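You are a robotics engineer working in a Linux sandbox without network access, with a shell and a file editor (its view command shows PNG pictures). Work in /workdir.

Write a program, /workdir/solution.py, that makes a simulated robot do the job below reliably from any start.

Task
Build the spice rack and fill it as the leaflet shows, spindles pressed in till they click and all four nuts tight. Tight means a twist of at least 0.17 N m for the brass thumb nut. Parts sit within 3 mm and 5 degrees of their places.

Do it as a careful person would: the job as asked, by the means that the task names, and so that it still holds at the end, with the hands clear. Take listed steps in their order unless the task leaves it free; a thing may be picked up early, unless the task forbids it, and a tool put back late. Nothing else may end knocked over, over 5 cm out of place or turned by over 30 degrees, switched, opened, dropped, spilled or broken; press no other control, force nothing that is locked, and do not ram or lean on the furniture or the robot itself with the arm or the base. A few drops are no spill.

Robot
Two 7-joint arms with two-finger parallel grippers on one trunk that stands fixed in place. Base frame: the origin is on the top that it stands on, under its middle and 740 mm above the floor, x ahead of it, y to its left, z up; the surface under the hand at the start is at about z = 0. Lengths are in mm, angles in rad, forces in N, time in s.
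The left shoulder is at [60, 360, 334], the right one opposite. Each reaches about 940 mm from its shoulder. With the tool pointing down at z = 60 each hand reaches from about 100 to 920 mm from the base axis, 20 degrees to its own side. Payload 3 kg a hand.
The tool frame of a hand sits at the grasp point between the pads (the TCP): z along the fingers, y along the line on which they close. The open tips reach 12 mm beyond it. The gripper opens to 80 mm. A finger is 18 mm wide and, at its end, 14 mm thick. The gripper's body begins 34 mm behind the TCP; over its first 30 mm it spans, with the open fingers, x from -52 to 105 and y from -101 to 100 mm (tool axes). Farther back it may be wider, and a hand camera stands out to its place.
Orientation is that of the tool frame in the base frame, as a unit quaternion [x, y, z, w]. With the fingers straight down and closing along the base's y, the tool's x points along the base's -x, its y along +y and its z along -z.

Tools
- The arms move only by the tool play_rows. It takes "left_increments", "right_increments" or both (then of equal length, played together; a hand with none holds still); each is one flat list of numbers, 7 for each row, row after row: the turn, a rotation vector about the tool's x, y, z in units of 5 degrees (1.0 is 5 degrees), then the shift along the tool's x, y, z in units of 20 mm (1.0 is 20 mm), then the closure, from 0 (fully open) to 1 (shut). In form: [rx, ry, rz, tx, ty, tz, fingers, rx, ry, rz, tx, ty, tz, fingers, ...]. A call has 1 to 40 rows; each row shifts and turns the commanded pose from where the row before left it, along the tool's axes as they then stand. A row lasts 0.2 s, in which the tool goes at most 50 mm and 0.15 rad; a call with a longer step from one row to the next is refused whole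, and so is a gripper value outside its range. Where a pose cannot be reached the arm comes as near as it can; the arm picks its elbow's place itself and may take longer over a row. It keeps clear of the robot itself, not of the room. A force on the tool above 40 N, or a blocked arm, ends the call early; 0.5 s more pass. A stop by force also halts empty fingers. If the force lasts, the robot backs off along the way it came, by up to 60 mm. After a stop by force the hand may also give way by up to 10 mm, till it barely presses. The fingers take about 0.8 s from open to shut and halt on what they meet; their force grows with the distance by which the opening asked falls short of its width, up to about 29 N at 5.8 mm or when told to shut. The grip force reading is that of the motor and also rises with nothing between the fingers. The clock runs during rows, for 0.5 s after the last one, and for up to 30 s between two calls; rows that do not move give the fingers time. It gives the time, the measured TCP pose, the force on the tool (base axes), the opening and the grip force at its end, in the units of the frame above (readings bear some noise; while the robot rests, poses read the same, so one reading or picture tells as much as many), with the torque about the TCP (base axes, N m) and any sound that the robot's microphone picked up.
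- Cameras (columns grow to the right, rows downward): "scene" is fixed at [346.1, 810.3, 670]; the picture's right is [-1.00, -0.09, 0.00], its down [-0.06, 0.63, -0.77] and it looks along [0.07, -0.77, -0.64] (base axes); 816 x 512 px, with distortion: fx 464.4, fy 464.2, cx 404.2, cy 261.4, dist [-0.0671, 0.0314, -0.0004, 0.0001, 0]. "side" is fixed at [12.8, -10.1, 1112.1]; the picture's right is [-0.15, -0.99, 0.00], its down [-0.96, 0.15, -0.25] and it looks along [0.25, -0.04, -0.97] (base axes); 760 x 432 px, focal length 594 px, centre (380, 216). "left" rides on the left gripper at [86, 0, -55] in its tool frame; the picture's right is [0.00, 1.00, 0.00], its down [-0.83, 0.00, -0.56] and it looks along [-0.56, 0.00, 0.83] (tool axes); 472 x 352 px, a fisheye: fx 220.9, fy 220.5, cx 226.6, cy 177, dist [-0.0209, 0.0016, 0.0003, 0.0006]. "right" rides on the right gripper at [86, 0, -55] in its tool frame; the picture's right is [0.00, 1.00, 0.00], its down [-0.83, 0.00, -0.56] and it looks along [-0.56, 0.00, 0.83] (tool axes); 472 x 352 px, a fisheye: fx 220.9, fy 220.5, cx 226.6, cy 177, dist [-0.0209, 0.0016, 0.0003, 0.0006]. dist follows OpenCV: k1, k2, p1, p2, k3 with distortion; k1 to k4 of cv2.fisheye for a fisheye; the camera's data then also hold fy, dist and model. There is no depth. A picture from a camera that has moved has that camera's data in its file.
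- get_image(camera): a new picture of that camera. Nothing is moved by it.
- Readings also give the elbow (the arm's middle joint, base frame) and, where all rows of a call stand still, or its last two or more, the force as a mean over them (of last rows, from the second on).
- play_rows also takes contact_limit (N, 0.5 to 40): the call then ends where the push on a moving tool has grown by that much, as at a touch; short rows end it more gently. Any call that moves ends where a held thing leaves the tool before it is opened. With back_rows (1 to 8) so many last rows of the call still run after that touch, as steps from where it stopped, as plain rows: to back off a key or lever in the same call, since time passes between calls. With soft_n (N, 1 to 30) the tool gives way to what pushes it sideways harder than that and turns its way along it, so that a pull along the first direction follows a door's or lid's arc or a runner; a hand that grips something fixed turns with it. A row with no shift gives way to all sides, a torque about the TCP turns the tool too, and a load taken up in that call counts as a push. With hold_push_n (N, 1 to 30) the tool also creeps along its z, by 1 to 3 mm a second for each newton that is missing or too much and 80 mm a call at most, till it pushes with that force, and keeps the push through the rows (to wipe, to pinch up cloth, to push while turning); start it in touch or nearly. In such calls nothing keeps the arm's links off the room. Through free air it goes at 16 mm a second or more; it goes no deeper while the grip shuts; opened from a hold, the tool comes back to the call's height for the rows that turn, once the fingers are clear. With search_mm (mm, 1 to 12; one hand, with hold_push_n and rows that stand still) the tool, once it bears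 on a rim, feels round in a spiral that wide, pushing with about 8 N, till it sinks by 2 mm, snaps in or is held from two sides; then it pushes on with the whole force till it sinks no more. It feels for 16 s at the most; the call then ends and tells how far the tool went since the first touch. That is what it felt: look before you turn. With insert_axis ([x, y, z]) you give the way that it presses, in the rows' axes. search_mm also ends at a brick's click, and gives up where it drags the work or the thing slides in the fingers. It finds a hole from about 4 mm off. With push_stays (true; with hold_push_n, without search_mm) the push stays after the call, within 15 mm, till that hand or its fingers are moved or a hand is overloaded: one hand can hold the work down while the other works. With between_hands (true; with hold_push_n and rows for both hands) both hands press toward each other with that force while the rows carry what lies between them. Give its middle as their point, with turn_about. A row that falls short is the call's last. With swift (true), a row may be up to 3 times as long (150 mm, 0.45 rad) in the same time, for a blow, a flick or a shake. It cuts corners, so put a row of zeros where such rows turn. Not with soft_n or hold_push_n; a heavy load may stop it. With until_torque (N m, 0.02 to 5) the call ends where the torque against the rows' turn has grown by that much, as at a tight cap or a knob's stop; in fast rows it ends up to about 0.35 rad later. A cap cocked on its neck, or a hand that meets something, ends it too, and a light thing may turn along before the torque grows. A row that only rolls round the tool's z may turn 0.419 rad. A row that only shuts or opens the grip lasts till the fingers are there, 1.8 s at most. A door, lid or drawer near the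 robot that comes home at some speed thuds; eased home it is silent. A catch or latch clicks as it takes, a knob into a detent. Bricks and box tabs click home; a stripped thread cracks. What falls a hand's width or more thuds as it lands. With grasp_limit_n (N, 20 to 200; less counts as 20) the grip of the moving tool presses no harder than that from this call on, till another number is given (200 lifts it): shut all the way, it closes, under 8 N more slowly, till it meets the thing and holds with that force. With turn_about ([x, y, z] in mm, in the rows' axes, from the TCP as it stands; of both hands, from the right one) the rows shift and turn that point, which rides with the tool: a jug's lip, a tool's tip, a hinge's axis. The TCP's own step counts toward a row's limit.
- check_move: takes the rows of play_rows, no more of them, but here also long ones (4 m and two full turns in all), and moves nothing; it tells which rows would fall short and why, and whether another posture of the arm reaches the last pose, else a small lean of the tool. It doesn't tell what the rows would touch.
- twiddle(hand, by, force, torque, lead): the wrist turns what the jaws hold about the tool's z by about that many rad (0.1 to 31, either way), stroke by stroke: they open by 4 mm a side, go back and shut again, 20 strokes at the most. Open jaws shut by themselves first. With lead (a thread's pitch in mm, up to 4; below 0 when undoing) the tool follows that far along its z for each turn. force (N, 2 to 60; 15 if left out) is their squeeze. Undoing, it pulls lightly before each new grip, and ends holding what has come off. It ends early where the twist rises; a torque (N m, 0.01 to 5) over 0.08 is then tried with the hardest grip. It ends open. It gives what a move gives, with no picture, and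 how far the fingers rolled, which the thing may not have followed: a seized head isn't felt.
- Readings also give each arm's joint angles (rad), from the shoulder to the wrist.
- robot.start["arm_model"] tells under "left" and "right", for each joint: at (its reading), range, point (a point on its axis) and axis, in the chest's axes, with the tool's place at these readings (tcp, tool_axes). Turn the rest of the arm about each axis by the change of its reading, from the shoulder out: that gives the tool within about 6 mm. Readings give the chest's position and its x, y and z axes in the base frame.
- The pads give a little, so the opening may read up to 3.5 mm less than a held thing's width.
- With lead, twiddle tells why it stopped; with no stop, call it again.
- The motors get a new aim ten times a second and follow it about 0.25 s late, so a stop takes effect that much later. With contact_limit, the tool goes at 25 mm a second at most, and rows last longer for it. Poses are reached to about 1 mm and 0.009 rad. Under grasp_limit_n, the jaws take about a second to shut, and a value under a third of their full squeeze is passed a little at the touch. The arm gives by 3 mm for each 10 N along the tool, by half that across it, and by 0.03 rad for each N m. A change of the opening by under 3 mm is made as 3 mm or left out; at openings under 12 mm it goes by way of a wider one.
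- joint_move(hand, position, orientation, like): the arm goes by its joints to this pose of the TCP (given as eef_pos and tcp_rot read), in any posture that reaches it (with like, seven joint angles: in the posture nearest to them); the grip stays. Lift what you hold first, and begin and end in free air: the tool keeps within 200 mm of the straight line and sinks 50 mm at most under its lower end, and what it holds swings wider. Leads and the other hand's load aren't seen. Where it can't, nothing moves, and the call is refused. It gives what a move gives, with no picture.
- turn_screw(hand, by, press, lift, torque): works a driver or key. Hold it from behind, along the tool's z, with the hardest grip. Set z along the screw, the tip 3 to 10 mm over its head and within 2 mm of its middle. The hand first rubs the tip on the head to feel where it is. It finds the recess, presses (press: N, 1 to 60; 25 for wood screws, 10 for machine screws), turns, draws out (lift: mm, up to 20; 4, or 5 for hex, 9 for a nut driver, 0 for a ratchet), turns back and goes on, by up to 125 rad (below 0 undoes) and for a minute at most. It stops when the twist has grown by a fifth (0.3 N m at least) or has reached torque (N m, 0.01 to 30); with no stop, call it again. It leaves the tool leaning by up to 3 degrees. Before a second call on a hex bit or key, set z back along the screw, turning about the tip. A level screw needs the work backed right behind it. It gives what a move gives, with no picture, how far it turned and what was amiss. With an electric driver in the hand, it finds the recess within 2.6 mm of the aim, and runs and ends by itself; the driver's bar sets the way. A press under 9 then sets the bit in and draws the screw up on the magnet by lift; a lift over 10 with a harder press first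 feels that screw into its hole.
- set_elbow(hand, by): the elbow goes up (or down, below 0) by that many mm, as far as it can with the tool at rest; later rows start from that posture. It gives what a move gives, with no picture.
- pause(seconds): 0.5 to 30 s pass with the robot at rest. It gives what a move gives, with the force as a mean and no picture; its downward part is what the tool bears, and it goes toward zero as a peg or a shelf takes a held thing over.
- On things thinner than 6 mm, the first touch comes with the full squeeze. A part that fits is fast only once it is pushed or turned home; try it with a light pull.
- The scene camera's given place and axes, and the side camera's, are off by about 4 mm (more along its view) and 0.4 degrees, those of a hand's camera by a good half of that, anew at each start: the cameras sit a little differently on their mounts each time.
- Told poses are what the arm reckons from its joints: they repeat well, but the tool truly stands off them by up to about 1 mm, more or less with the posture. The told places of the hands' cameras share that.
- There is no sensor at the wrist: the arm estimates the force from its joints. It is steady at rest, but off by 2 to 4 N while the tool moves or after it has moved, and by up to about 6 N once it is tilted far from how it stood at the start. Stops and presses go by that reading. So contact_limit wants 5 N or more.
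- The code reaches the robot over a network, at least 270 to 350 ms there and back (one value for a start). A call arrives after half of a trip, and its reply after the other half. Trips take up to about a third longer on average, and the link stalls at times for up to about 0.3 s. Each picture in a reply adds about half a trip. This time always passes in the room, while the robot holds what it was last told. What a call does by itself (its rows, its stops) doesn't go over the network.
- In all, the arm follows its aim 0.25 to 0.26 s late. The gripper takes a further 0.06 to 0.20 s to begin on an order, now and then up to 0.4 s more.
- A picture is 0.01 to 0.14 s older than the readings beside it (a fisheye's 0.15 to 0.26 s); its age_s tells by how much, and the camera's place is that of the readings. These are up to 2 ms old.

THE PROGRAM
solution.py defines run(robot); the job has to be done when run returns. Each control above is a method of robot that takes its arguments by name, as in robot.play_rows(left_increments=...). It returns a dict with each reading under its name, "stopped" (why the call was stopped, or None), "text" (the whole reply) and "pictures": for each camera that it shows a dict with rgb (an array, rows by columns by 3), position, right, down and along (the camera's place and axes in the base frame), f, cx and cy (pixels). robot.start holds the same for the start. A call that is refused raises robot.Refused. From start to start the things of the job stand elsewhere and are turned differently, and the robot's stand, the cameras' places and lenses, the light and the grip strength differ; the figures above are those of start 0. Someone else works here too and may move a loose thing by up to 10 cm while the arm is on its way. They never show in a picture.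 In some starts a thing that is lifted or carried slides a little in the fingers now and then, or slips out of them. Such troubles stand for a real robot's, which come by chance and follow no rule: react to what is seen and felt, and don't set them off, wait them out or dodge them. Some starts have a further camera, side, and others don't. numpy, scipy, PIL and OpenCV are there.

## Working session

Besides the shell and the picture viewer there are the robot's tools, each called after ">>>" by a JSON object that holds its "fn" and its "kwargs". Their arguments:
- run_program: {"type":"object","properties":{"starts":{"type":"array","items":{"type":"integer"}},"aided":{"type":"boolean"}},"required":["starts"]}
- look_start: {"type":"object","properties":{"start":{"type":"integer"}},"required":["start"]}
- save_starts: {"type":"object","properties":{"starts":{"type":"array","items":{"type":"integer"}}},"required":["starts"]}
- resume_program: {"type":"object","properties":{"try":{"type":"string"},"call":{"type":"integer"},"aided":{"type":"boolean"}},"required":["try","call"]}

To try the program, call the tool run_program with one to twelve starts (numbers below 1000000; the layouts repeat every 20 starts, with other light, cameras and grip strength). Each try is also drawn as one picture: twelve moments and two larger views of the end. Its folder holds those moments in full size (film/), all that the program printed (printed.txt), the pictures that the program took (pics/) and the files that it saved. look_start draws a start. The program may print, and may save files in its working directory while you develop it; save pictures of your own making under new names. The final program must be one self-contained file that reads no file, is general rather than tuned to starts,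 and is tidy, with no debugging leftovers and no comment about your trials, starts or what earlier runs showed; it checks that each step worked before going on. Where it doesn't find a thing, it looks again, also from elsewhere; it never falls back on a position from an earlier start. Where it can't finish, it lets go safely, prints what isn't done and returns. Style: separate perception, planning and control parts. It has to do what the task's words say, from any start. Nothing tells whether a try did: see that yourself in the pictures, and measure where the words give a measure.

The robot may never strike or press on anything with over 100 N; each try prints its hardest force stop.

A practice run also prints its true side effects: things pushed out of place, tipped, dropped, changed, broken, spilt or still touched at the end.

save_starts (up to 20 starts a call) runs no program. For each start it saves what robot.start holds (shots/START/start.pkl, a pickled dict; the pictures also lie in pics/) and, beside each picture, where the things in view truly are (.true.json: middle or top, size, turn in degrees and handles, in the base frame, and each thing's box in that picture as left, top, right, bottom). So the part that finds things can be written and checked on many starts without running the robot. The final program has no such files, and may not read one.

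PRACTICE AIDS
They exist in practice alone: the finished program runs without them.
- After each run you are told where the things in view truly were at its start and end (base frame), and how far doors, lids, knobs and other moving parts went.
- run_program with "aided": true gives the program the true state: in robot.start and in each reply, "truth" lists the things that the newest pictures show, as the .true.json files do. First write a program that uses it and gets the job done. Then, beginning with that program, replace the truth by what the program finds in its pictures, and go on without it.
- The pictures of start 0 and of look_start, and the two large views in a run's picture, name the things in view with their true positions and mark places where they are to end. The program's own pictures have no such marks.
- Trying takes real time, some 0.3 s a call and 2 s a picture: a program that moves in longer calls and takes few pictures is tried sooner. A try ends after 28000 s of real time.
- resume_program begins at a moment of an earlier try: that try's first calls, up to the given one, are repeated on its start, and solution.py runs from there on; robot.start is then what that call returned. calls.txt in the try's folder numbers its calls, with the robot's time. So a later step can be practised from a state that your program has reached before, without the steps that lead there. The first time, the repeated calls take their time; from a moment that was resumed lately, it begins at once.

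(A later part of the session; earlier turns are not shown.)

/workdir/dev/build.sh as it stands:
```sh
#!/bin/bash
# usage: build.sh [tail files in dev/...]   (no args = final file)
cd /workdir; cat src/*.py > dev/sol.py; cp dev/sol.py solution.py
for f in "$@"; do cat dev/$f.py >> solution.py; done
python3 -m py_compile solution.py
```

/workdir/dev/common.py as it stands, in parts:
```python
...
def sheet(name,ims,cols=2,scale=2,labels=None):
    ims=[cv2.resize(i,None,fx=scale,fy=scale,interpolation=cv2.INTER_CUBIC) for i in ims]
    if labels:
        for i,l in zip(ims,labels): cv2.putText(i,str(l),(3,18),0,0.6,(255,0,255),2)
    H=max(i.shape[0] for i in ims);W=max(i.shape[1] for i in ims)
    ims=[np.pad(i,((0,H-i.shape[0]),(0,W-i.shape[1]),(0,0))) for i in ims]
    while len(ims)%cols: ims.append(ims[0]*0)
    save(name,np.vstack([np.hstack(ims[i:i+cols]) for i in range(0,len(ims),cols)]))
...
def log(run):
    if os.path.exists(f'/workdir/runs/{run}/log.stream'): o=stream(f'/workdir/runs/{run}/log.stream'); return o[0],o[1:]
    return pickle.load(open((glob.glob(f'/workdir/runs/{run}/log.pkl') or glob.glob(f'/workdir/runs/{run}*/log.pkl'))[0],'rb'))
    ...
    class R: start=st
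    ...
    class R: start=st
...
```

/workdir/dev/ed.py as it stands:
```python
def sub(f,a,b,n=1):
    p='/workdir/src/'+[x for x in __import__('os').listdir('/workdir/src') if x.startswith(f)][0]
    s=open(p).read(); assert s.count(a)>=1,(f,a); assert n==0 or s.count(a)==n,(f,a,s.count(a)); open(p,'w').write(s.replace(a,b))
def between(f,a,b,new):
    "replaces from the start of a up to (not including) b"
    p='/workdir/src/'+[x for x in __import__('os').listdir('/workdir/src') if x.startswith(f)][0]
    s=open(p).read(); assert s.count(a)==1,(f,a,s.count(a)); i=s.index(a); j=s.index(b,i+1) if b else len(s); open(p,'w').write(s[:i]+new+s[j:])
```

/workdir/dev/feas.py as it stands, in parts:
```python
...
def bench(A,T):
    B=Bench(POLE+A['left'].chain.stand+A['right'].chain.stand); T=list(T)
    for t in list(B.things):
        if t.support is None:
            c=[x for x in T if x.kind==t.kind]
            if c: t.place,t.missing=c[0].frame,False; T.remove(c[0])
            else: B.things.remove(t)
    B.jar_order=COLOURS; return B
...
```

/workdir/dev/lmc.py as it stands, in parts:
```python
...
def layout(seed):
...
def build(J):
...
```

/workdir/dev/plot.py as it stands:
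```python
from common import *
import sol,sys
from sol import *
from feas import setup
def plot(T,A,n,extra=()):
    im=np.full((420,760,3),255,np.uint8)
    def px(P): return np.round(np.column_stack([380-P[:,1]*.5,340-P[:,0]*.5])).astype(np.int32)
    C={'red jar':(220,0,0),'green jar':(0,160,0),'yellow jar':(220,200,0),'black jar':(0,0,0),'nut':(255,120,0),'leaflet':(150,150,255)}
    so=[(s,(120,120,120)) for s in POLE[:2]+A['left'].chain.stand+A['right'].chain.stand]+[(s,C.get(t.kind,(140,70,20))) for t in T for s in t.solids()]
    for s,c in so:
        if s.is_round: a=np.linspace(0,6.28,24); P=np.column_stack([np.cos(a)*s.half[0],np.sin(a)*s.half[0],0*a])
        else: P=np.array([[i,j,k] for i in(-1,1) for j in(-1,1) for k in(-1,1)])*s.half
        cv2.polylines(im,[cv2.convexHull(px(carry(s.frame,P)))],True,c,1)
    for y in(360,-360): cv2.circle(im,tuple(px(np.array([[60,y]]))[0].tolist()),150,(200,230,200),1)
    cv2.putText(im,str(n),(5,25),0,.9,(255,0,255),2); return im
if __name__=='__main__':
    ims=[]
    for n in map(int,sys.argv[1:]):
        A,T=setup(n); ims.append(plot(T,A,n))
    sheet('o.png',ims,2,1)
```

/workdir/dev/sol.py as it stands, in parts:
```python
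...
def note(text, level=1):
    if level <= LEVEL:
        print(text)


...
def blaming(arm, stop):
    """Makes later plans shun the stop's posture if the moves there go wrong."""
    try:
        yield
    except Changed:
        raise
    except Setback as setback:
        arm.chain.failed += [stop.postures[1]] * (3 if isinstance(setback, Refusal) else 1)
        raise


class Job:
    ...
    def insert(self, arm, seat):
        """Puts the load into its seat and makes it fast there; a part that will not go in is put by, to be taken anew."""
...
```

```bash
cd /workdir/dev; cat > u17.py <<'E'
from common import *
import sys,collections
C=collections.Counter(); R=[]; tot=[]
for d in sorted(glob.glob('/workdir/runs/'+sys.argv[1]+'*')):
    st,it=log(d[14:]); a=0
    for n,k,r in it:
        if n=='twiddle' and not isinstance(r,str):
            if k['torque']>.15:
                C[k['torque'],(r['stopped'] or '')[:40]]+=1; R.append(round(r['fingers rolled'],2)); 
                if a: tot.append(round(a,1))
                a=0; last=r
            else: a+=r['fingers rolled']
print(C); print(sorted(R)); print(sorted(tot)); print(last['text'][-700:])
E
python u17.py "03[45]"; cat tw3.py | head -20
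```

```text
Counter({(0.26, 'the twist at the wrist rose to the torqu'): 84, (0.26, ''): 3, (0.22, 'the twist at the wrist rose to the torqu'): 3})
[0.02, 0.02, 0.02, 0.02, 0.02, 0.02, 0.02, 0.02, 0.02, 0.02, 0.02, 0.02, 0.02, 0.02, 0.02, 0.02, 0.02, 0.02, 0.02, 0.02, 0.02, 0.02, 0.02, 0.02, 0.02, 0.02, 0.02, 0.02, 0.02, 0.02, 0.02, 0.02, 0.02, 0.02, 0.02, 0.02, 0.02, 0.04, 0.04, 0.04, 0.04, 0.04, 0.04, 0.04, 0.04, 0.04, 0.04, 0.04, 0.04, 0.04, 0.04, 0.04, 0.04, 0.04, 0.04, 0.04, 0.04, 0.04, 0.04, 0.04, 0.04, 0.04, 0.04, 0.04, 0.04, 0.04, 0.04, 0.04, 0.04, 0.12, 0.14, 0.16, 0.16, 0.16, 0.16, 0.16, 0.16, 0.17, 0.17, 0.17, 0.17, 0.17, 0.19, 0.24, 0.24, 0.26, 0.26, 0.45, 0.45, 0.45]
[36.9, 36.9, 36.9, 37.0, 37.0, 37.2, 37.2, 37.2, 37.3, 37.3, 37.4, 37.4, 37.4, 37.4, 37.4, 37.4, 37.4, 37.4, 37.4, 37.5, 37.5, 37.5, 37.5, 37.5, 37.5, 37.5, 37.5, 37.6, 37.6, 37.6, 37.6, 37.6, 37.6, 37.6, 37.6, 37.7, 37.7, 37.7, 37.7, 37.7, 37.7, 37.7, 37.7, 37.7, 37.7, 37.7, 37.7, 37.8, 37.8, 37.8, 37.8, 37.8, 37.8, 37.8, 37.8, 37.8, 37.8, 37.8, 37.8, 37.8, 37.9, 37.9, 37.9, 37.9, 37.9, 37.9, 37.9, 38.0, 38.0, 38.0, 38.0, 38.0, 38.0, 38.0, 38.0, 38.1, 38.1, 38.1, 38.1, 38.1, 38.2, 38.2, 38.2, 38.2, 38.3, 38.3, 38.7]
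 [-0.08, 0.21, -0.21]
left_opening: 32.0
left_grip_force: 0.1
left_joint angles: [1.018, 0.993, 0.258, 1.178, -0.264, 1.016, -0.438]
left_elbow: [204.0, 87.1, 439.9]
right_eef_pos: [479.3, -359.8, 657.0]
right_tcp_rot: [-0.387, 0.914, -0.046, 0.11]
right_ft_force: [-0.7, -0.5, 1.1]
right_mean force: [-0.84, -0.5, 1.17]
right_ft_torque: [0.08, 0.06, 0.24]
right_opening: 32.0
right_grip_force: 0.1
right_joint angles: [0.007, -0.449, -0.005, 1.747, -0.002, 1.604, -0.798]
right_elbow: [-2.9, -361.1, 654.9]
chest position: [0.0, -0.1, 334.1]
chest axes: [[1.0, 0.0, 0.0], [0.0, 1.0, 0.0], [0.0, 0.0, 1.0]]
fingers rolled: 0.017
strokes: 2
stopped: the twist at the wrist rose to the torque asked for
from common import *
import sys,glob,re
for d in sorted(sum((glob.glob(f'/workdir/runs/{p}*') for p in sys.argv[1:]),[])):
    run=d.split('/')[-1]; st,it=log(run); out=[]; last=-9; y0=None
    for i,(n,k,r) in enumerate(it):
        if n=='twiddle' and isinstance(r,dict):
            h=k['hand']; p=np.array(r[h+'_eef_pos']); T=r.get('truth') or []
            N=[t for t in T if 'nut' in t['name'] and np.linalg.norm(np.array(t['centre'])[:2]-p[:2])<15]; S=[t for t in T if 'shelf' in t['name']]
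            if not N or not S: continue
            s=r['stopped'] or ''
            if k['by']>1 and not s and k['torque']<.15: continue
            y=S[0]['yaw']-N[0]['yaw']
            if i-last>3: out.append('\n   %d%s z%.0f'%(i+1,h[0],p[2])); y0=y
            last=i
            out.append('%s/%s%s:%d'%(('%.2f'%k['torque'])[2:],r.get('strokes'),'T' if 'twist' in s else 'N' if 'nothing' in s else 'F' if s else '',(y-y0+180)%360-180))
    print(run[4:],' '.join(out)[:700])
```

```bash
cd /workdir; dev/build.sh devlog; cd dev; cat feas.py | head -20; cat u1.py; (OMP_NUM_THREADS=1 python lmc.py 10,117 & OMP_NUM_THREADS=1 python lmc.py 32; wait)
```

```text
from common import *
import sol,sys,time
from sol import *
import os
LF=json.load(open('leaflets.json')); NUT=json.load(open('nuts.json')) if os.path.exists('nuts.json') else {}
def setup(n):
    st=load(n)
    class R: start=st
    A={h:Arm(R,h,dict(st)) for h in('left','right')}; A['left'].other=A['right']; A['right'].other=A['left']
    T=true_things(n)
    T.append(Thing('leaflet',on_table(*LF.get(str(n),(560,0,-1.57)))))
    if str(n) in NUT: T.append(Thing('nut',on_table(*NUT[str(n)])))
    return A,T
def bench(A,T):
    B=Bench(POLE+A['left'].chain.stand+A['right'].chain.stand); T=list(T)
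    for t in list(B.things):
        if t.support is None:
            c=[x for x in T if x.kind==t.kind]
            if c: t.place,t.missing=c[0].frame,False; T.remove(c[0])
            else: B.things.remove(t)
from common import *
import sol,sys
from plot import plot
ims=[]
for a in sys.argv[1:]:
    run,call=a.split('@'); J=job_at(run,int(call))
    ims.append(plot([t for t in J.bench.things if not t.missing],{'left':J.arms[0],'right':J.arms[1]},a))
    print([(t.kind,np.round(t.frame[:2,3]).tolist()) for t in J.bench.things if t.kind=='nut'])
sheet('o.png',ims,2,1)
32 FAIL ['nut [[134, 439]]->[376, 388]'] Senr0 Snur0 Sshr2 35s
10 FAIL ['bored rail [[507, -1]]->[282, 1]'] Sshr0 grr5 49s
117 FAIL ['grooved rail [[68, 526]]->[303, -149]'] Sshl0 nul2> nur3> 44s
```

```bash
cd /workdir/dev; cat > u18.py <<'E'
import os; os.environ['STOP']='1'
from lmc import *
from plot import plot
sol.note=lambda *a:None
ims=[]
for s in map(int,sys.argv[1].split(',')):
    J=layout(s); out,bad,seat=build(J); pickle.dump((J.bench,seat and J.seats.index(seat)),open(f'/tmp/l{s}.pkl','wb'))
    ims.append(plot([t for t in J.bench.things if not t.missing],{'left':J.arms[0],'right':J.arms[1]},str(s)))
sheet('o.png',ims,3 if len(ims)>2 else 2,1)
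E
OMP_NUM_THREADS=1 python u18.py 10,32,117
```

```text
(no output)
```

View /workdir/dev/o.png

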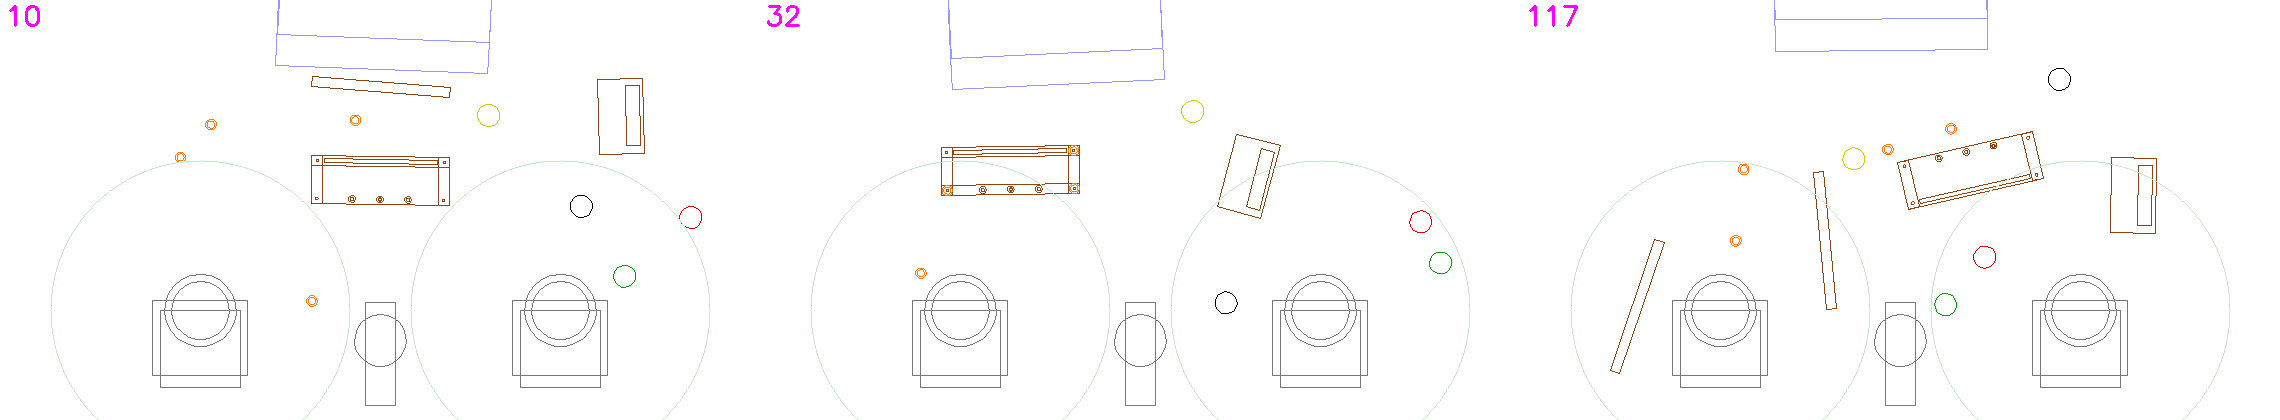

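```bash
cd /workdir; cat > /tmp/e.py <<'E'
import sys; sys.path.insert(0,'/workdir/dev')
from ed import *
sub('h_','''    except Setback as setback:
        print(f'Stopped, because {setback}.')
''','''    except Exception as trouble:
        note(__import__('traceback').format_exc(), 3)
        print(f'Stopped early: {trouble}.')
''')
E
python /tmp/e.py; dev/build.sh devlog; cat > dev/ov.sh <<'E'
#!/bin/bash
cd /workdir; grep -H "SETBACK\|GAVE\|Traceback\|LOAD MOVED\|slide by" runs/$1_start*/notes.txt | sed 's/runs.[0-9]*_start//; s/.notes.txt//; s/; the commanded.*//; s/SETBACK //; s/the \(left\|right\) arm did not get there: stopped/\1/; s/ [0-9]*s\]/]/; s/(\(left\|right\) hand): //; s/the held thing left the tool/SLIP/; s/the way down is not as planned/replan/' | cut -c1-110 | awk -F: '{k=$1; $1=""; a[k]=a[k] $0 ";"} END{for(k in a) print k, a[k]}' | sort -n
E
chmod +x dev/ov.sh; dev/ov.sh 035 | head -3
```

```text
134  [215] left SLIP; [333] slide by right [ 21. -21.]; [388] the jaws did not close on the nut; [395] replan; [460] slide by left [ -0. -30.];
135  [236] slide by left [ -0. -60.]; [346] slide by left [ -0. -60.];
136  [172] the spindle did not go in; [184] the spindle did not go in; [208] the spindle did not go in; [217] replan; [370] slide by left [ -0. -60.]; [491] slide by left [ -0. -60.];
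```

>>> {"fn": "run_program", "kwargs": {"starts": [143,144,146,147,148,149,150,151,152,153,154,155], "aided": false}}

```text
start 143: the program ran to its end; ended at 2099 s after 700 calls; force stops 0; side effects: none; picture: runs/036_start143/film.png
truly, at the start (base frame, mm): rack shelf board middle [365.0, -299.0, 45.0], turned 172.0 degrees; end board middle [428.0, -149.0, 25.0], turned 153.0 degrees; end board middle [216.0, -172.0, 25.0], turned 70.0 degrees; bored rail middle [282.0, 204.0, 5.0], turned 1.0 degrees; grooved rail middle [335.0, 351.0, 5.0], turned 36.0 degrees; back board middle [257.0, -522.0, 46.0], turned -12.0 degrees; paprika jar middle [234.0, -676.0, 46.0], turned -51.0 degrees; turmeric jar middle [415.0, 47.0, 46.0], turned -130.0 degrees; oregano jar middle [511.0, -554.0, 46.0], turned 21.0 degrees; pepper jar middle [60.0, -222.0, 46.0], turned -139.0 degrees; gallery spindle middle [218.0, -465.0, 40.0], turned -102.0 degrees; gallery spindle middle [267.0, -475.0, 40.0], turned -102.0 degrees; gallery spindle middle [316.0, -485.0, 40.0], turned -102.0 degrees; brass thumb nut middle [445.0, -51.0, 9.0], turned 140.0 degrees; brass thumb nut middle [332.0, -39.0, 9.0], turned 120.0 degrees; brass thumb nut middle [179.0, 35.0, 9.0], turned -169.0 degrees
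truly, at the end (base frame, mm): rack shelf board middle [320.0, 20.0, 45.0], turned 95.0 degrees; end board middle [309.0, 146.0, 43.0], turned 95.0 degrees; end board middle [330.0, -107.0, 43.0], turned 95.0 degrees; bored rail middle [358.0, 23.0, 73.0], turned -85.0 degrees; grooved rail middle [282.0, 17.0, 73.0], turned -85.0 degrees; back board middle [282.0, 17.0, 42.0], turned -85.0 degrees; paprika jar middle [327.0, -64.0, 56.0], turned 89.0 degrees; turmeric jar middle [323.0, -7.0, 56.0], turned -125.0 degrees; oregano jar middle [318.0, 49.0, 56.0], turned -33.0 degrees; pepper jar middle [313.0, 104.0, 56.0], turned 79.0 degrees; gallery spindle middle [353.0, 79.0, 42.0], turned 49.0 degrees; gallery spindle middle [358.0, 23.0, 42.0], turned 63.0 degrees; gallery spindle middle [362.0, -33.0, 42.0], turned 2.0 degrees; brass thumb nut middle [368.0, -103.0, 86.0], turned 40.0 degrees; brass thumb nut middle [348.0, 150.0, 86.0], turned 92.0 degrees; brass thumb nut middle [272.0, 144.0, 86.0], turned -76.0 degrees
The rack is built and filled.
calls 700 sim 2098 real 1863 cpu 170

start 144: the program ran to its end; ended at 1650 s after 476 calls; force stops 0; side effects: none; picture: runs/036_start144/film.png
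truly, at the start (base frame, mm): rack shelf board middle [304.0, -96.0, 45.0], turned -97.0 degrees; end board middle [509.0, 218.0, 25.0], turned 92.0 degrees; end board middle [485.0, 57.0, 25.0], turned 1.0 degrees; bored rail middle [385.0, 352.0, 5.0], turned 86.0 degrees; grooved rail middle [190.0, 126.0, 5.0], turned -83.0 degrees; back board middle [338.0, -347.0, 46.0], turned -14.0 degrees; paprika jar middle [404.0, -457.0, 46.0], turned 158.0 degrees; turmeric jar middle [474.0, 335.0, 46.0], turned 47.0 degrees; oregano jar middle [120.0, -505.0, 46.0], turned -172.0 degrees; pepper jar middle [143.0, -231.0, 46.0], turned -143.0 degrees; gallery spindle middle [300.0, -289.0, 40.0], turned -104.0 degrees; gallery spindle middle [349.0, -300.0, 40.0], turned -104.0 degrees; gallery spindle middle [397.0, -312.0, 40.0], turned -104.0 degrees; brass thumb nut middle [435.0, 139.0, 9.0], turned 143.0 degrees; brass thumb nut middle [329.0, 133.0, 9.0], turned 73.0 degrees; brass thumb nut middle [110.0, 164.0, 9.0], turned -152.0 degrees
truly, at the end (base frame, mm): rack shelf board middle [304.0, -97.0, 45.0], turned -99.0 degrees; end board middle [324.0, 28.0, 43.0], turned 81.0 degrees; end board middle [283.0, -223.0, 43.0], turned -99.0 degrees; bored rail middle [266.0, -91.0, 73.0], turned -99.0 degrees; grooved rail middle [341.0, -103.0, 73.0], turned -99.0 degrees; back board middle [341.0, -103.0, 42.0], turned -99.0 degrees; paprika jar middle [318.0, -15.0, 56.0], turned 163.0 degrees; turmeric jar middle [308.0, -69.0, 56.0], turned -37.0 degrees; oregano jar middle [299.0, -126.0, 56.0], turned -166.0 degrees; pepper jar middle [290.0, -180.0, 56.0], turned -107.0 degrees; gallery spindle middle [275.0, -36.0, 42.0], turned -69.0 degrees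; gallery spindle middle [266.0, -91.0, 42.0], turned -101.0 degrees; gallery spindle middle [257.0, -146.0, 42.0], turned -115.0 degrees; brass thumb nut middle [287.0, 34.0, 86.0], turned -151.0 degrees; brass thumb nut middle [362.0, 22.0, 86.0], turned -89.0 degrees; brass thumb nut middle [321.0, -229.0, 86.0], turned 12.0 degrees
The rack is built and filled.
calls 476 sim 1650 real 1670 cpu 109

start 146: the program ran to its end; ended at 2072 s after 699 calls; force stops 0; side effects: none; picture: runs/036_start146/film.png
truly, at the start (base frame, mm): rack shelf board middle [351.0, 148.0, 45.0], turned 98.0 degrees; end board middle [202.0, 270.0, 25.0], turned 106.0 degrees; end board middle [112.0, 62.0, 25.0], turned -44.0 degrees; bored rail middle [305.0, 568.0, 5.0], turned 4.0 degrees; grooved rail middle [95.0, 490.0, 5.0], turned 178.0 degrees; back board middle [406.0, -135.0, 46.0], turned 22.0 degrees; paprika jar middle [156.0, -236.0, 46.0], turned -146.0 degrees; turmeric jar middle [440.0, 426.0, 46.0], turned 176.0 degrees; oregano jar middle [479.0, -257.0, 46.0], turned -76.0 degrees; pepper jar middle [70.0, -135.0, 46.0], turned -69.0 degrees; gallery spindle middle [342.0, -109.0, 40.0], turned -68.0 degrees; gallery spindle middle [389.0, -91.0, 40.0], turned -68.0 degrees; gallery spindle middle [435.0, -72.0, 40.0], turned -68.0 degrees; brass thumb nut middle [160.0, 416.0, 9.0], turned 154.0 degrees; brass thumb nut middle [136.0, 546.0, 9.0], turned -29.0 degrees; brass thumb nut middle [452.0, 236.0, 9.0], turned -140.0 degrees
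truly, at the end (base frame, mm): rack shelf board middle [350.0, 143.0, 45.0], turned 91.0 degrees; end board middle [349.0, 271.0, 43.0], turned 91.0 degrees; end board middle [352.0, 17.0, 43.0], turned -89.0 degrees; bored rail middle [388.0, 144.0, 73.0], turned -89.0 degrees; grooved rail middle [313.0, 143.0, 73.0], turned 91.0 degrees; back board middle [312.0, 143.0, 42.0], turned -89.0 degrees; paprika jar middle [351.0, 60.0, 56.0], turned 154.0 degrees; turmeric jar middle [351.0, 116.0, 56.0], turned 87.0 degrees; oregano jar middle [349.0, 172.0, 56.0], turned -31.0 degrees; pepper jar middle [349.0, 228.0, 56.0], turned 111.0 degrees; gallery spindle middle [388.0, 144.0, 42.0], turned -44.0 degrees; gallery spindle middle [388.0, 200.0, 42.0], turned -122.0 degrees; gallery spindle middle [389.0, 88.0, 42.0], turned -74.0 degrees; brass thumb nut middle [390.0, 17.0, 86.0], turned -55.0 degrees; brass thumb nut middle [314.0, 16.0, 86.0], turned 71.0 degrees; brass thumb nut middle [311.0, 270.0, 86.0], turned -170.0 degrees
The rack is built and filled.
calls 699 sim 2072 real 1831 cpu 180

start 147: the program ran to its end; ended at 1843 s after 569 calls; force stops 0; side effects: none; picture: runs/036_start147/film.png
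truly, at the start (base frame, mm): rack shelf board middle [269.0, 144.0, 45.0], turned -92.0 degrees; end board middle [380.0, 255.0, 25.0], turned -144.0 degrees; end board middle [98.0, 85.0, 25.0], turned -44.0 degrees; bored rail middle [526.0, 432.0, 5.0], turned 16.0 degrees; grooved rail middle [334.0, 575.0, 5.0], turned 170.0 degrees; back board middle [414.0, -118.0, 46.0], turned 30.0 degrees; paprika jar middle [318.0, -274.0, 46.0], turned 84.0 degrees; turmeric jar middle [521.0, 327.0, 46.0], turned 127.0 degrees; oregano jar middle [509.0, -246.0, 46.0], turned 140.0 degrees; pepper jar middle [215.0, -160.0, 46.0], turned 116.0 degrees; gallery spindle middle [347.0, -101.0, 40.0], turned -60.0 degrees; gallery spindle middle [390.0, -76.0, 40.0], turned -60.0 degrees; gallery spindle middle [434.0, -51.0, 40.0], turned -60.0 degrees; brass thumb nut middle [172.0, 240.0, 9.0], turned -52.0 degrees; brass thumb nut middle [321.0, 427.0, 9.0], turned 14.0 degrees; brass thumb nut middle [381.0, 107.0, 9.0], turned 127.0 degrees
truly, at the end (base frame, mm): rack shelf board middle [273.0, 91.0, 45.0], turned -95.0 degrees; end board middle [284.0, 217.0, 43.0], turned -95.0 degrees; end board middle [262.0, -36.0, 43.0], turned -95.0 degrees; bored rail middle [236.0, 94.0, 73.0], turned -95.0 degrees; grooved rail middle [311.0, 88.0, 73.0], turned 85.0 degrees; back board middle [311.0, 88.0, 42.0], turned 85.0 degrees; paprika jar middle [281.0, 175.0, 56.0], turned -56.0 degrees; turmeric jar middle [276.0, 118.0, 56.0], turned -73.0 degrees; oregano jar middle [270.0, 63.0, 56.0], turned -90.0 degrees; pepper jar middle [266.0, 7.0, 56.0], turned 96.0 degrees; gallery spindle middle [231.0, 39.0, 42.0], turned 56.0 degrees; gallery spindle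 middle [241.0, 150.0, 42.0], turned -34.0 degrees; gallery spindle middle [236.0, 94.0, 42.0], turned -35.0 degrees; brass thumb nut middle [247.0, 221.0, 86.0], turned -56.0 degrees; brass thumb nut middle [323.0, 214.0, 86.0], turned 165.0 degrees; brass thumb nut middle [300.0, -39.0, 86.0], turned -13.0 degrees
The rack is built and filled.
calls 569 sim 1843 real 1724 cpu 119

start 148: the program ran to its end; ended at 1744 s after 517 calls; force stops 0; side effects: none; picture: runs/036_start148/film.png
truly, at the start (base frame, mm): rack shelf board middle [307.0, -143.0, 45.0], turned -97.0 degrees; end board middle [177.0, -103.0, 25.0], turned 133.0 degrees; end board middle [247.0, -399.0, 25.0], turned 165.0 degrees; bored rail middle [268.0, 168.0, 5.0], turned 2.0 degrees; grooved rail middle [310.0, 317.0, 5.0], turned 172.0 degrees; back board middle [428.0, -478.0, 46.0], turned 12.0 degrees; paprika jar middle [102.0, -617.0, 46.0], turned 56.0 degrees; turmeric jar middle [437.0, -91.0, 46.0], turned 157.0 degrees; oregano jar middle [185.0, -528.0, 46.0], turned 84.0 degrees; pepper jar middle [348.0, -350.0, 46.0], turned 70.0 degrees; gallery spindle middle [369.0, -441.0, 40.0], turned -78.0 degrees; gallery spindle middle [418.0, -431.0, 40.0], turned -78.0 degrees; gallery spindle middle [467.0, -420.0, 40.0], turned -78.0 degrees; brass thumb nut middle [315.0, 58.0, 9.0], turned 28.0 degrees; brass thumb nut middle [359.0, 104.0, 9.0], turned 11.0 degrees; brass thumb nut middle [259.0, 89.0, 9.0], turned 72.0 degrees
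truly, at the end (base frame, mm): rack shelf board middle [346.0, -119.0, 45.0], turned -84.0 degrees; end board middle [360.0, -245.0, 43.0], turned 96.0 degrees; end board middle [332.0, 7.0, 43.0], turned 96.0 degrees; bored rail middle [308.0, -123.0, 73.0], turned 96.0 degrees; grooved rail middle [384.0, -115.0, 73.0], turned -84.0 degrees; back board middle [384.0, -115.0, 42.0], turned 96.0 degrees; paprika jar middle [338.0, -36.0, 56.0], turned 167.0 degrees; turmeric jar middle [343.0, -91.0, 56.0], turned 88.0 degrees; oregano jar middle [349.0, -148.0, 56.0], turned 90.0 degrees; pepper jar middle [355.0, -203.0, 56.0], turned 77.0 degrees; gallery spindle middle [314.0, -179.0, 42.0], turned -39.0 degrees; gallery spindle middle [308.0, -123.0, 42.0], turned -9.0 degrees; gallery spindle middle [302.0, -68.0, 42.0], turned 19.0 degrees; brass thumb nut middle [370.0, 11.0, 86.0], turned 5.0 degrees; brass thumb nut middle [294.0, 3.0, 86.0], turned -66.0 degrees; brass thumb nut middle [398.0, -241.0, 86.0], turned -6.0 degrees
The rack is built and filled.
calls 517 sim 1744 real 1767 cpu 122

start 149: the program ran to its end; ended at 1804 s after 554 calls; force stops 0; side effects: none; picture: runs/036_start149/film.png
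truly, at the start (base frame, mm): rack shelf board middle [279.0, -217.0, 45.0], turned -84.0 degrees; end board middle [420.0, -272.0, 25.0], turned -71.0 degrees; end board middle [407.0, -405.0, 25.0], turned 160.0 degrees; bored rail middle [291.0, 142.0, 5.0], turned -12.0 degrees; grooved rail middle [410.0, 270.0, 5.0], turned 174.0 degrees; back board middle [297.0, -568.0, 46.0], turned -10.0 degrees; paprika jar middle [122.0, -681.0, 46.0], turned -152.0 degrees; turmeric jar middle [221.0, -16.0, 46.0], turned -37.0 degrees; oregano jar middle [91.0, -507.0, 46.0], turned 34.0 degrees; pepper jar middle [289.0, -430.0, 46.0], turned 149.0 degrees; gallery spindle middle [256.0, -512.0, 40.0], turned -100.0 degrees; gallery spindle middle [306.0, -521.0, 40.0], turned -100.0 degrees; gallery spindle middle [355.0, -530.0, 40.0], turned -100.0 degrees; brass thumb nut middle [145.0, -123.0, 9.0], turned 28.0 degrees; brass thumb nut middle [509.0, -7.0, 9.0], turned 35.0 degrees; brass thumb nut middle [55.0, 98.0, 9.0], turned -72.0 degrees
truly, at the end (base frame, mm): rack shelf board middle [327.0, -48.0, 45.0], turned -103.0 degrees; end board middle [298.0, -172.0, 43.0], turned -103.0 degrees; end board middle [355.0, 75.0, 43.0], turned -103.0 degrees; bored rail middle [289.0, -40.0, 73.0], turned -103.0 degrees; grooved rail middle [363.0, -57.0, 73.0], turned -103.0 degrees; back board middle [364.0, -57.0, 42.0], turned 77.0 degrees; paprika jar middle [346.0, 33.0, 56.0], turned -151.0 degrees; turmeric jar middle [332.0, -21.0, 56.0], turned -96.0 degrees; oregano jar middle [321.0, -76.0, 56.0], turned 51.0 degrees; pepper jar middle [308.0, -131.0, 56.0], turned -29.0 degrees; gallery spindle middle [277.0, -94.0, 42.0], turned -57.0 degrees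; gallery spindle middle [289.0, -40.0, 42.0], turned -27.0 degrees; gallery spindle middle [302.0, 15.0, 42.0], turned -13.0 degrees; brass thumb nut middle [335.0, -181.0, 86.0], turned -82.0 degrees; brass thumb nut middle [392.0, 67.0, 86.0], turned 71.0 degrees; brass thumb nut middle [318.0, 84.0, 86.0], turned -112.0 degrees
The rack is built and filled.
calls 554 sim 1804 real 1640 cpu 120

start 150: the program ran to its end; ended at 1637 s after 499 calls; force stops 0; side effects: none; picture: runs/036_start150/film.png
truly, at the start (base frame, mm): rack shelf board middle [244.0, -202.0, 45.0], turned 169.0 degrees; end board middle [339.0, -61.0, 25.0], turned -95.0 degrees; end board middle [401.0, -347.0, 25.0], turned 92.0 degrees; bored rail middle [492.0, 29.0, 5.0], turned -92.0 degrees; grooved rail middle [394.0, 120.0, 5.0], turned 81.0 degrees; back board middle [408.0, -490.0, 46.0], turned 0.0 degrees; paprika jar middle [344.0, -657.0, 46.0], turned 138.0 degrees; turmeric jar middle [361.0, 337.0, 46.0], turned -4.0 degrees; oregano jar middle [198.0, -405.0, 46.0], turned 152.0 degrees; pepper jar middle [184.0, -547.0, 46.0], turned 105.0 degrees; gallery spindle middle [358.0, -442.0, 40.0], turned -90.0 degrees; gallery spindle middle [408.0, -442.0, 40.0], turned -90.0 degrees; gallery spindle middle [458.0, -442.0, 40.0], turned -90.0 degrees; brass thumb nut middle [162.0, -7.0, 9.0], turned 60.0 degrees; brass thumb nut middle [219.0, 1.0, 9.0], turned -15.0 degrees; brass thumb nut middle [220.0, 90.0, 9.0], turned -18.0 degrees
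truly, at the end (base frame, mm): rack shelf board middle [316.0, -180.0, 45.0], turned 145.0 degrees; end board middle [420.0, -253.0, 43.0], turned -35.0 degrees; end board middle [212.0, -107.0, 43.0], turned -35.0 degrees; bored rail middle [338.0, -149.0, 73.0], turned -35.0 degrees; grooved rail middle [294.0, -211.0, 73.0], turned -35.0 degrees; back board middle [294.0, -211.0, 42.0], turned -35.0 degrees; paprika jar middle [385.0, -228.0, 56.0], turned -137.0 degrees; turmeric jar middle [340.0, -196.0, 56.0], turned 127.0 degrees; oregano jar middle [293.0, -163.0, 56.0], turned 72.0 degrees; pepper jar middle [247.0, -132.0, 56.0], turned -96.0 degrees; gallery spindle middle [292.0, -117.0, 42.0], turned -35.0 degrees; gallery spindle middle [338.0, -149.0, 42.0], turned -50.0 degrees; gallery spindle middle [384.0, -181.0, 42.0], turned -50.0 degrees; brass thumb nut middle [234.0, -76.0, 86.0], turned 31.0 degrees; brass thumb nut middle [190.0, -138.0, 86.0], turned -103.0 degrees; brass thumb nut middle [442.0, -222.0, 86.0], turned -55.0 degrees
The rack is built and filled.
calls 499 sim 1637 real 1574 cpu 103

start 151: the program ran to its end; ended at 2961 s after 933 calls; force stops 0; side effects: none; picture: runs/036_start151/film.png
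truly, at the start (base frame, mm): rack shelf board middle [187.0, 107.0, 45.0], turned -6.0 degrees; end board middle [226.0, 303.0, 25.0], turned 103.0 degrees; end board middle [374.0, -78.0, 25.0], turned 112.0 degrees; bored rail middle [476.0, 397.0, 5.0], turned 3.0 degrees; grooved rail middle [345.0, 503.0, 5.0], turned -23.0 degrees; back board middle [358.0, -224.0, 46.0], turned -12.0 degrees; paprika jar middle [221.0, -19.0, 46.0], turned 47.0 degrees; turmeric jar middle [327.0, 298.0, 46.0], turned -154.0 degrees; oregano jar middle [193.0, -337.0, 46.0], turned -147.0 degrees; pepper jar middle [197.0, -218.0, 46.0], turned -155.0 degrees; gallery spindle middle [319.0, -167.0, 40.0], turned -102.0 degrees; gallery spindle middle [368.0, -177.0, 40.0], turned -102.0 degrees; gallery spindle middle [417.0, -187.0, 40.0], turned -102.0 degrees; brass thumb nut middle [194.0, 364.0, 9.0], turned -47.0 degrees; brass thumb nut middle [523.0, 456.0, 9.0], turned -61.0 degrees; brass thumb nut middle [281.0, 377.0, 9.0], turned 173.0 degrees
truly, at the end (base frame, mm): rack shelf board middle [327.0, 71.0, 45.0], turned -75.0 degrees; end board middle [294.0, 193.0, 43.0], turned -75.0 degrees; end board middle [361.0, -52.0, 43.0], turned 105.0 degrees; bored rail middle [291.0, 61.0, 73.0], turned -75.0 degrees; grooved rail middle [364.0, 81.0, 73.0], turned -75.0 degrees; back board middle [364.0, 81.0, 42.0], turned -75.0 degrees; paprika jar middle [305.0, 152.0, 56.0], turned 77.0 degrees; turmeric jar middle [320.0, 98.0, 56.0], turned -154.0 degrees; oregano jar middle [334.0, 44.0, 56.0], turned 153.0 degrees; pepper jar middle [350.0, -10.0, 56.0], turned -50.0 degrees; gallery spindle middle [306.0, 7.0, 42.0], turned -120.0 degrees; gallery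 spindle middle [276.0, 114.0, 42.0], turned -168.0 degrees; gallery spindle middle [291.0, 61.0, 42.0], turned -112.0 degrees; brass thumb nut middle [330.0, 203.0, 86.0], turned -177.0 degrees; brass thumb nut middle [398.0, -42.0, 86.0], turned -175.0 degrees; brass thumb nut middle [325.0, -62.0, 86.0], turned -171.0 degrees
The rack is built and filled.
calls 933 sim 2961 real 2557 cpu 392

start 152: the program ran to its end; ended at 1868 s after 575 calls; force stops 0; side effects: none; picture: runs/036_start152/film.png
truly, at the start (base frame, mm): rack shelf board middle [288.0, 40.0, 45.0], turned -90.0 degrees; end board middle [285.0, 238.0, 25.0], turned -117.0 degrees; end board middle [420.0, -11.0, 25.0], turned -97.0 degrees; bored rail middle [340.0, 399.0, 5.0], turned -2.0 degrees; grooved rail middle [337.0, 510.0, 5.0], turned -17.0 degrees; back board middle [379.0, -265.0, 46.0], turned 33.0 degrees; paprika jar middle [211.0, -249.0, 46.0], turned -89.0 degrees; turmeric jar middle [121.0, 91.0, 46.0], turned -156.0 degrees; oregano jar middle [193.0, -418.0, 46.0], turned -134.0 degrees; pepper jar middle [433.0, 103.0, 46.0], turned -3.0 degrees; gallery spindle middle [311.0, -252.0, 40.0], turned -57.0 degrees; gallery spindle middle [353.0, -225.0, 40.0], turned -57.0 degrees; gallery spindle middle [395.0, -197.0, 40.0], turned -57.0 degrees; brass thumb nut middle [395.0, 180.0, 9.0], turned -48.0 degrees; brass thumb nut middle [78.0, 229.0, 9.0], turned -154.0 degrees; brass thumb nut middle [281.0, 344.0, 9.0], turned 15.0 degrees
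truly, at the end (base frame, mm): rack shelf board middle [293.0, 49.0, 45.0], turned -95.0 degrees; end board middle [281.0, -77.0, 43.0], turned 84.0 degrees; end board middle [306.0, 176.0, 43.0], turned 85.0 degrees; bored rail middle [256.0, 53.0, 73.0], turned -95.0 degrees; grooved rail middle [331.0, 45.0, 73.0], turned -96.0 degrees; back board middle [331.0, 45.0, 42.0], turned -95.0 degrees; paprika jar middle [301.0, 133.0, 56.0], turned -170.0 degrees; turmeric jar middle [296.0, 77.0, 56.0], turned -131.0 degrees; oregano jar middle [291.0, 22.0, 56.0], turned 159.0 degrees; pepper jar middle [286.0, -34.0, 56.0], turned -8.0 degrees; gallery spindle middle [255.0, 53.0, 42.0], turned -43.0 degrees; gallery spindle middle [250.0, -3.0, 42.0], turned 175.0 degrees; gallery spindle middle [261.0, 109.0, 42.0], turned 69.0 degrees; brass thumb nut middle [243.0, -74.0, 86.0], turned -118.0 degrees; brass thumb nut middle [343.0, 172.0, 86.0], turned -22.0 degrees; brass thumb nut middle [268.0, 179.0, 86.0], turned 35.0 degrees
The rack is built and filled.
calls 575 sim 1868 real 1739 cpu 183

start 153: the program ran to its end; ended at 1631 s after 480 calls; force stops 0; side effects: none; picture: runs/036_start153/film.png
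truly, at the start (base frame, mm): rack shelf board middle [310.0, -141.0, 45.0], turned 162.0 degrees; end board middle [345.0, 13.0, 25.0], turned -159.0 degrees; end board middle [193.0, -333.0, 25.0], turned -17.0 degrees; bored rail middle [275.0, 210.0, 5.0], turned -4.0 degrees; grooved rail middle [418.0, 317.0, 5.0], turned -166.0 degrees; back board middle [452.0, -464.0, 46.0], turned 12.0 degrees; paprika jar middle [222.0, -640.0, 46.0], turned -38.0 degrees; turmeric jar middle [473.0, 41.0, 46.0], turned -22.0 degrees; oregano jar middle [228.0, -431.0, 46.0], turned -14.0 degrees; pepper jar middle [376.0, -322.0, 46.0], turned 114.0 degrees; gallery spindle middle [393.0, -427.0, 40.0], turned -78.0 degrees; gallery spindle middle [442.0, -417.0, 40.0], turned -78.0 degrees; gallery spindle middle [491.0, -407.0, 40.0], turned -78.0 degrees; brass thumb nut middle [270.0, 131.0, 9.0], turned -102.0 degrees; brass thumb nut middle [289.0, 73.0, 9.0], turned 81.0 degrees; brass thumb nut middle [202.0, 106.0, 9.0], turned -59.0 degrees
truly, at the end (base frame, mm): rack shelf board middle [305.0, -153.0, 45.0], turned 155.0 degrees; end board middle [189.0, -100.0, 43.0], turned 155.0 degrees; end board middle [420.0, -205.0, 43.0], turned -25.0 degrees; bored rail middle [320.0, -118.0, 73.0], turned -25.0 degrees; grooved rail middle [289.0, -187.0, 73.0], turned 155.0 degrees; back board middle [289.0, -187.0, 42.0], turned 156.0 degrees; paprika jar middle [382.0, -188.0, 56.0], turned 87.0 degrees; turmeric jar middle [331.0, -164.0, 56.0], turned -32.0 degrees; oregano jar middle [280.0, -142.0, 56.0], turned -99.0 degrees; pepper jar middle [229.0, -118.0, 56.0], turned 134.0 degrees; gallery spindle middle [270.0, -95.0, 42.0], turned -8.0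 degrees; gallery spindle middle [321.0, -118.0, 42.0], turned -69.0 degrees; gallery spindle middle [371.0, -141.0, 42.0], turned -55.0 degrees; brass thumb nut middle [405.0, -240.0, 86.0], turned -121.0 degrees; brass thumb nut middle [173.0, -135.0, 86.0], turned 21.0 degrees; brass thumb nut middle [436.0, -171.0, 86.0], turned -145.0 degrees
The rack is built and filled.
calls 480 sim 1631 real 1570 cpu 91

start 154: the program ran to its end; ended at 1883 s after 607 calls; force stops 1, the hardest at 40 N; side effects: none; picture: runs/036_start154/film.png
truly, at the start (base frame, mm): rack shelf board middle [287.0, 133.0, 45.0], turned -88.0 degrees; end board middle [224.0, 382.0, 25.0], turned 151.0 degrees; end board middle [95.0, -144.0, 25.0], turned -111.0 degrees; bored rail middle [461.0, 465.0, 5.0], turned 8.0 degrees; grooved rail middle [201.0, 576.0, 5.0], turned -173.0 degrees; back board middle [415.0, -176.0, 46.0], turned -5.0 degrees; paprika jar middle [320.0, -268.0, 46.0], turned -124.0 degrees; turmeric jar middle [381.0, 93.0, 46.0], turned -168.0 degrees; oregano jar middle [184.0, -275.0, 46.0], turned 50.0 degrees; pepper jar middle [120.0, 112.0, 46.0], turned -1.0 degrees; gallery spindle middle [370.0, -123.0, 40.0], turned -95.0 degrees; gallery spindle middle [419.0, -128.0, 40.0], turned -95.0 degrees; gallery spindle middle [469.0, -133.0, 40.0], turned -95.0 degrees; brass thumb nut middle [326.0, 397.0, 9.0], turned 79.0 degrees; brass thumb nut middle [174.0, 70.0, 9.0], turned -130.0 degrees; brass thumb nut middle [430.0, 260.0, 9.0], turned 17.0 degrees
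truly, at the end (base frame, mm): rack shelf board middle [278.0, 59.0, 45.0], turned -92.0 degrees; end board middle [283.0, 186.0, 43.0], turned -92.0 degrees; end board middle [273.0, -67.0, 43.0], turned -92.0 degrees; bored rail middle [240.0, 60.0, 73.0], turned 88.0 degrees; grooved rail middle [316.0, 57.0, 73.0], turned 88.0 degrees; back board middle [316.0, 57.0, 42.0], turned -92.0 degrees; paprika jar middle [281.0, 143.0, 56.0], turned -66.0 degrees; turmeric jar middle [279.0, 88.0, 56.0], turned -171.0 degrees; oregano jar middle [276.0, 31.0, 56.0], turned 2.0 degrees; pepper jar middle [274.0, -25.0, 56.0], turned -5.0 degrees; gallery spindle middle [238.0, 5.0, 42.0], turned -110.0 degrees; gallery spindle middle [240.0, 61.0, 42.0], turned -65.0 degrees; gallery spindle middle [242.0, 117.0, 42.0], turned -77.0 degrees; brass thumb nut middle [235.0, -66.0, 86.0], turned 65.0 degrees; brass thumb nut middle [311.0, -69.0, 86.0], turned 46.0 degrees; brass thumb nut middle [245.0, 188.0, 86.0], turned 15.0 degrees
The rack is built and filled.
calls 607 sim 1883 real 1695 cpu 135

start 155: the program ran to its end; ended at 1773 s after 545 calls; force stops 0; side effects: none; picture: runs/036_start155/film.png
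truly, at the start (base frame, mm): rack shelf board middle [314.0, 48.0, 45.0], turned -85.0 degrees; end board middle [168.0, 78.0, 25.0], turned -127.0 degrees; end board middle [415.0, -437.0, 25.0], turned 33.0 degrees; bored rail middle [314.0, 359.0, 5.0], turned 1.0 degrees; grooved rail middle [355.0, 424.0, 5.0], turned -170.0 degrees; back board middle [274.0, -297.0, 46.0], turned -21.0 degrees; paprika jar middle [472.0, -56.0, 46.0], turned 30.0 degrees; turmeric jar middle [467.0, 37.0, 46.0], turned -3.0 degrees; oregano jar middle [149.0, -43.0, 46.0], turned 149.0 degrees; pepper jar middle [286.0, -437.0, 46.0], turned 171.0 degrees; gallery spindle middle [244.0, -234.0, 40.0], turned -111.0 degrees; gallery spindle middle [291.0, -252.0, 40.0], turned -111.0 degrees; gallery spindle middle [338.0, -270.0, 40.0], turned -111.0 degrees; brass thumb nut middle [331.0, 285.0, 9.0], turned -131.0 degrees; brass thumb nut middle [475.0, 311.0, 9.0], turned -37.0 degrees; brass thumb nut middle [399.0, 305.0, 9.0], turned 170.0 degrees
truly, at the end (base frame, mm): rack shelf board middle [313.0, 56.0, 45.0], turned -89.0 degrees; end board middle [310.0, 183.0, 43.0], turned -89.0 degrees; end board middle [316.0, -71.0, 43.0], turned 91.0 degrees; bored rail middle [275.0, 55.0, 73.0], turned 91.0 degrees; grooved rail middle [351.0, 57.0, 73.0], turned 91.0 degrees; back board middle [351.0, 57.0, 42.0], turned 91.0 degrees; paprika jar middle [311.0, 140.0, 56.0], turned 2.0 degrees; turmeric jar middle [312.0, 85.0, 56.0], turned -2.0 degrees; oregano jar middle [314.0, 28.0, 56.0], turned 150.0 degrees; pepper jar middle [315.0, -28.0, 56.0], turned 7.0 degrees; gallery spindle middle [275.0, 55.0, 42.0], turned -134.0 degrees; gallery spindle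 middle [276.0, -1.0, 42.0], turned -103.0 degrees; gallery spindle middle [274.0, 111.0, 42.0], turned -104.0 degrees; brass thumb nut middle [348.0, 184.0, 86.0], turned 54.0 degrees; brass thumb nut middle [278.0, -72.0, 86.0], turned 176.0 degrees; brass thumb nut middle [273.0, 182.0, 86.0], turned -93.0 degrees
The rack is built and filled.
calls 545 sim 1772 real 1742 cpu 122
```

```bash
cd /workdir; cp -r src bak/src_036; dev/ov.sh 036; grep -h "force on the tool\b.*40\|above 40\|overload" runs/036_start154/notes.txt | cut -c1-200
```

```text
143  [249] right in row 3 SLIP; [368] left in row 5 SLIP; [463] the jaws did not close on the nut; [476] replan; [564] right SLIP;
144  [190] the fingers met something above the grooved rail; [196] replan;
146  [153] the spindle did not go in; [159]   LOAD MOVED; [159] replan; [171] the spindle did not go in; [177]   LOAD MOVED; [177] replan; [200] the spindle did not go in; [413] the jaws did not close on the nut; [416] the right arm finds no way; [422] replan; [430] replan;
147  [451]   LOAD MOVED; [466] the red jar did not go in;
149  [369] the jaws did not close on the nut; [381] replan;
151  [112] right in row 5 SLIP; [120] the jaws did not close on the spindle; [160] replan; [257] the jaws did not close on the spindle; [266] the jaws did not close on the spindle; [418] replan; [663] the nut did not run down; [683] the nut did not run down; [684] slide by right [ 42. -42.];
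152  [228] left in row 5 SLIP; [358] replan;
153  [326] replan;
155  [69]   LOAD MOVED; [238]   LOAD MOVED; [280] the nut did not go in; [387] left in row 1 SLIP;
[169 371s]     play_rows: heard: snap | stopped in row 7 (left hand): the force on the tool passed its limit at 40 N (the readings are from after the stop); the commanded pose is now the measured one
```

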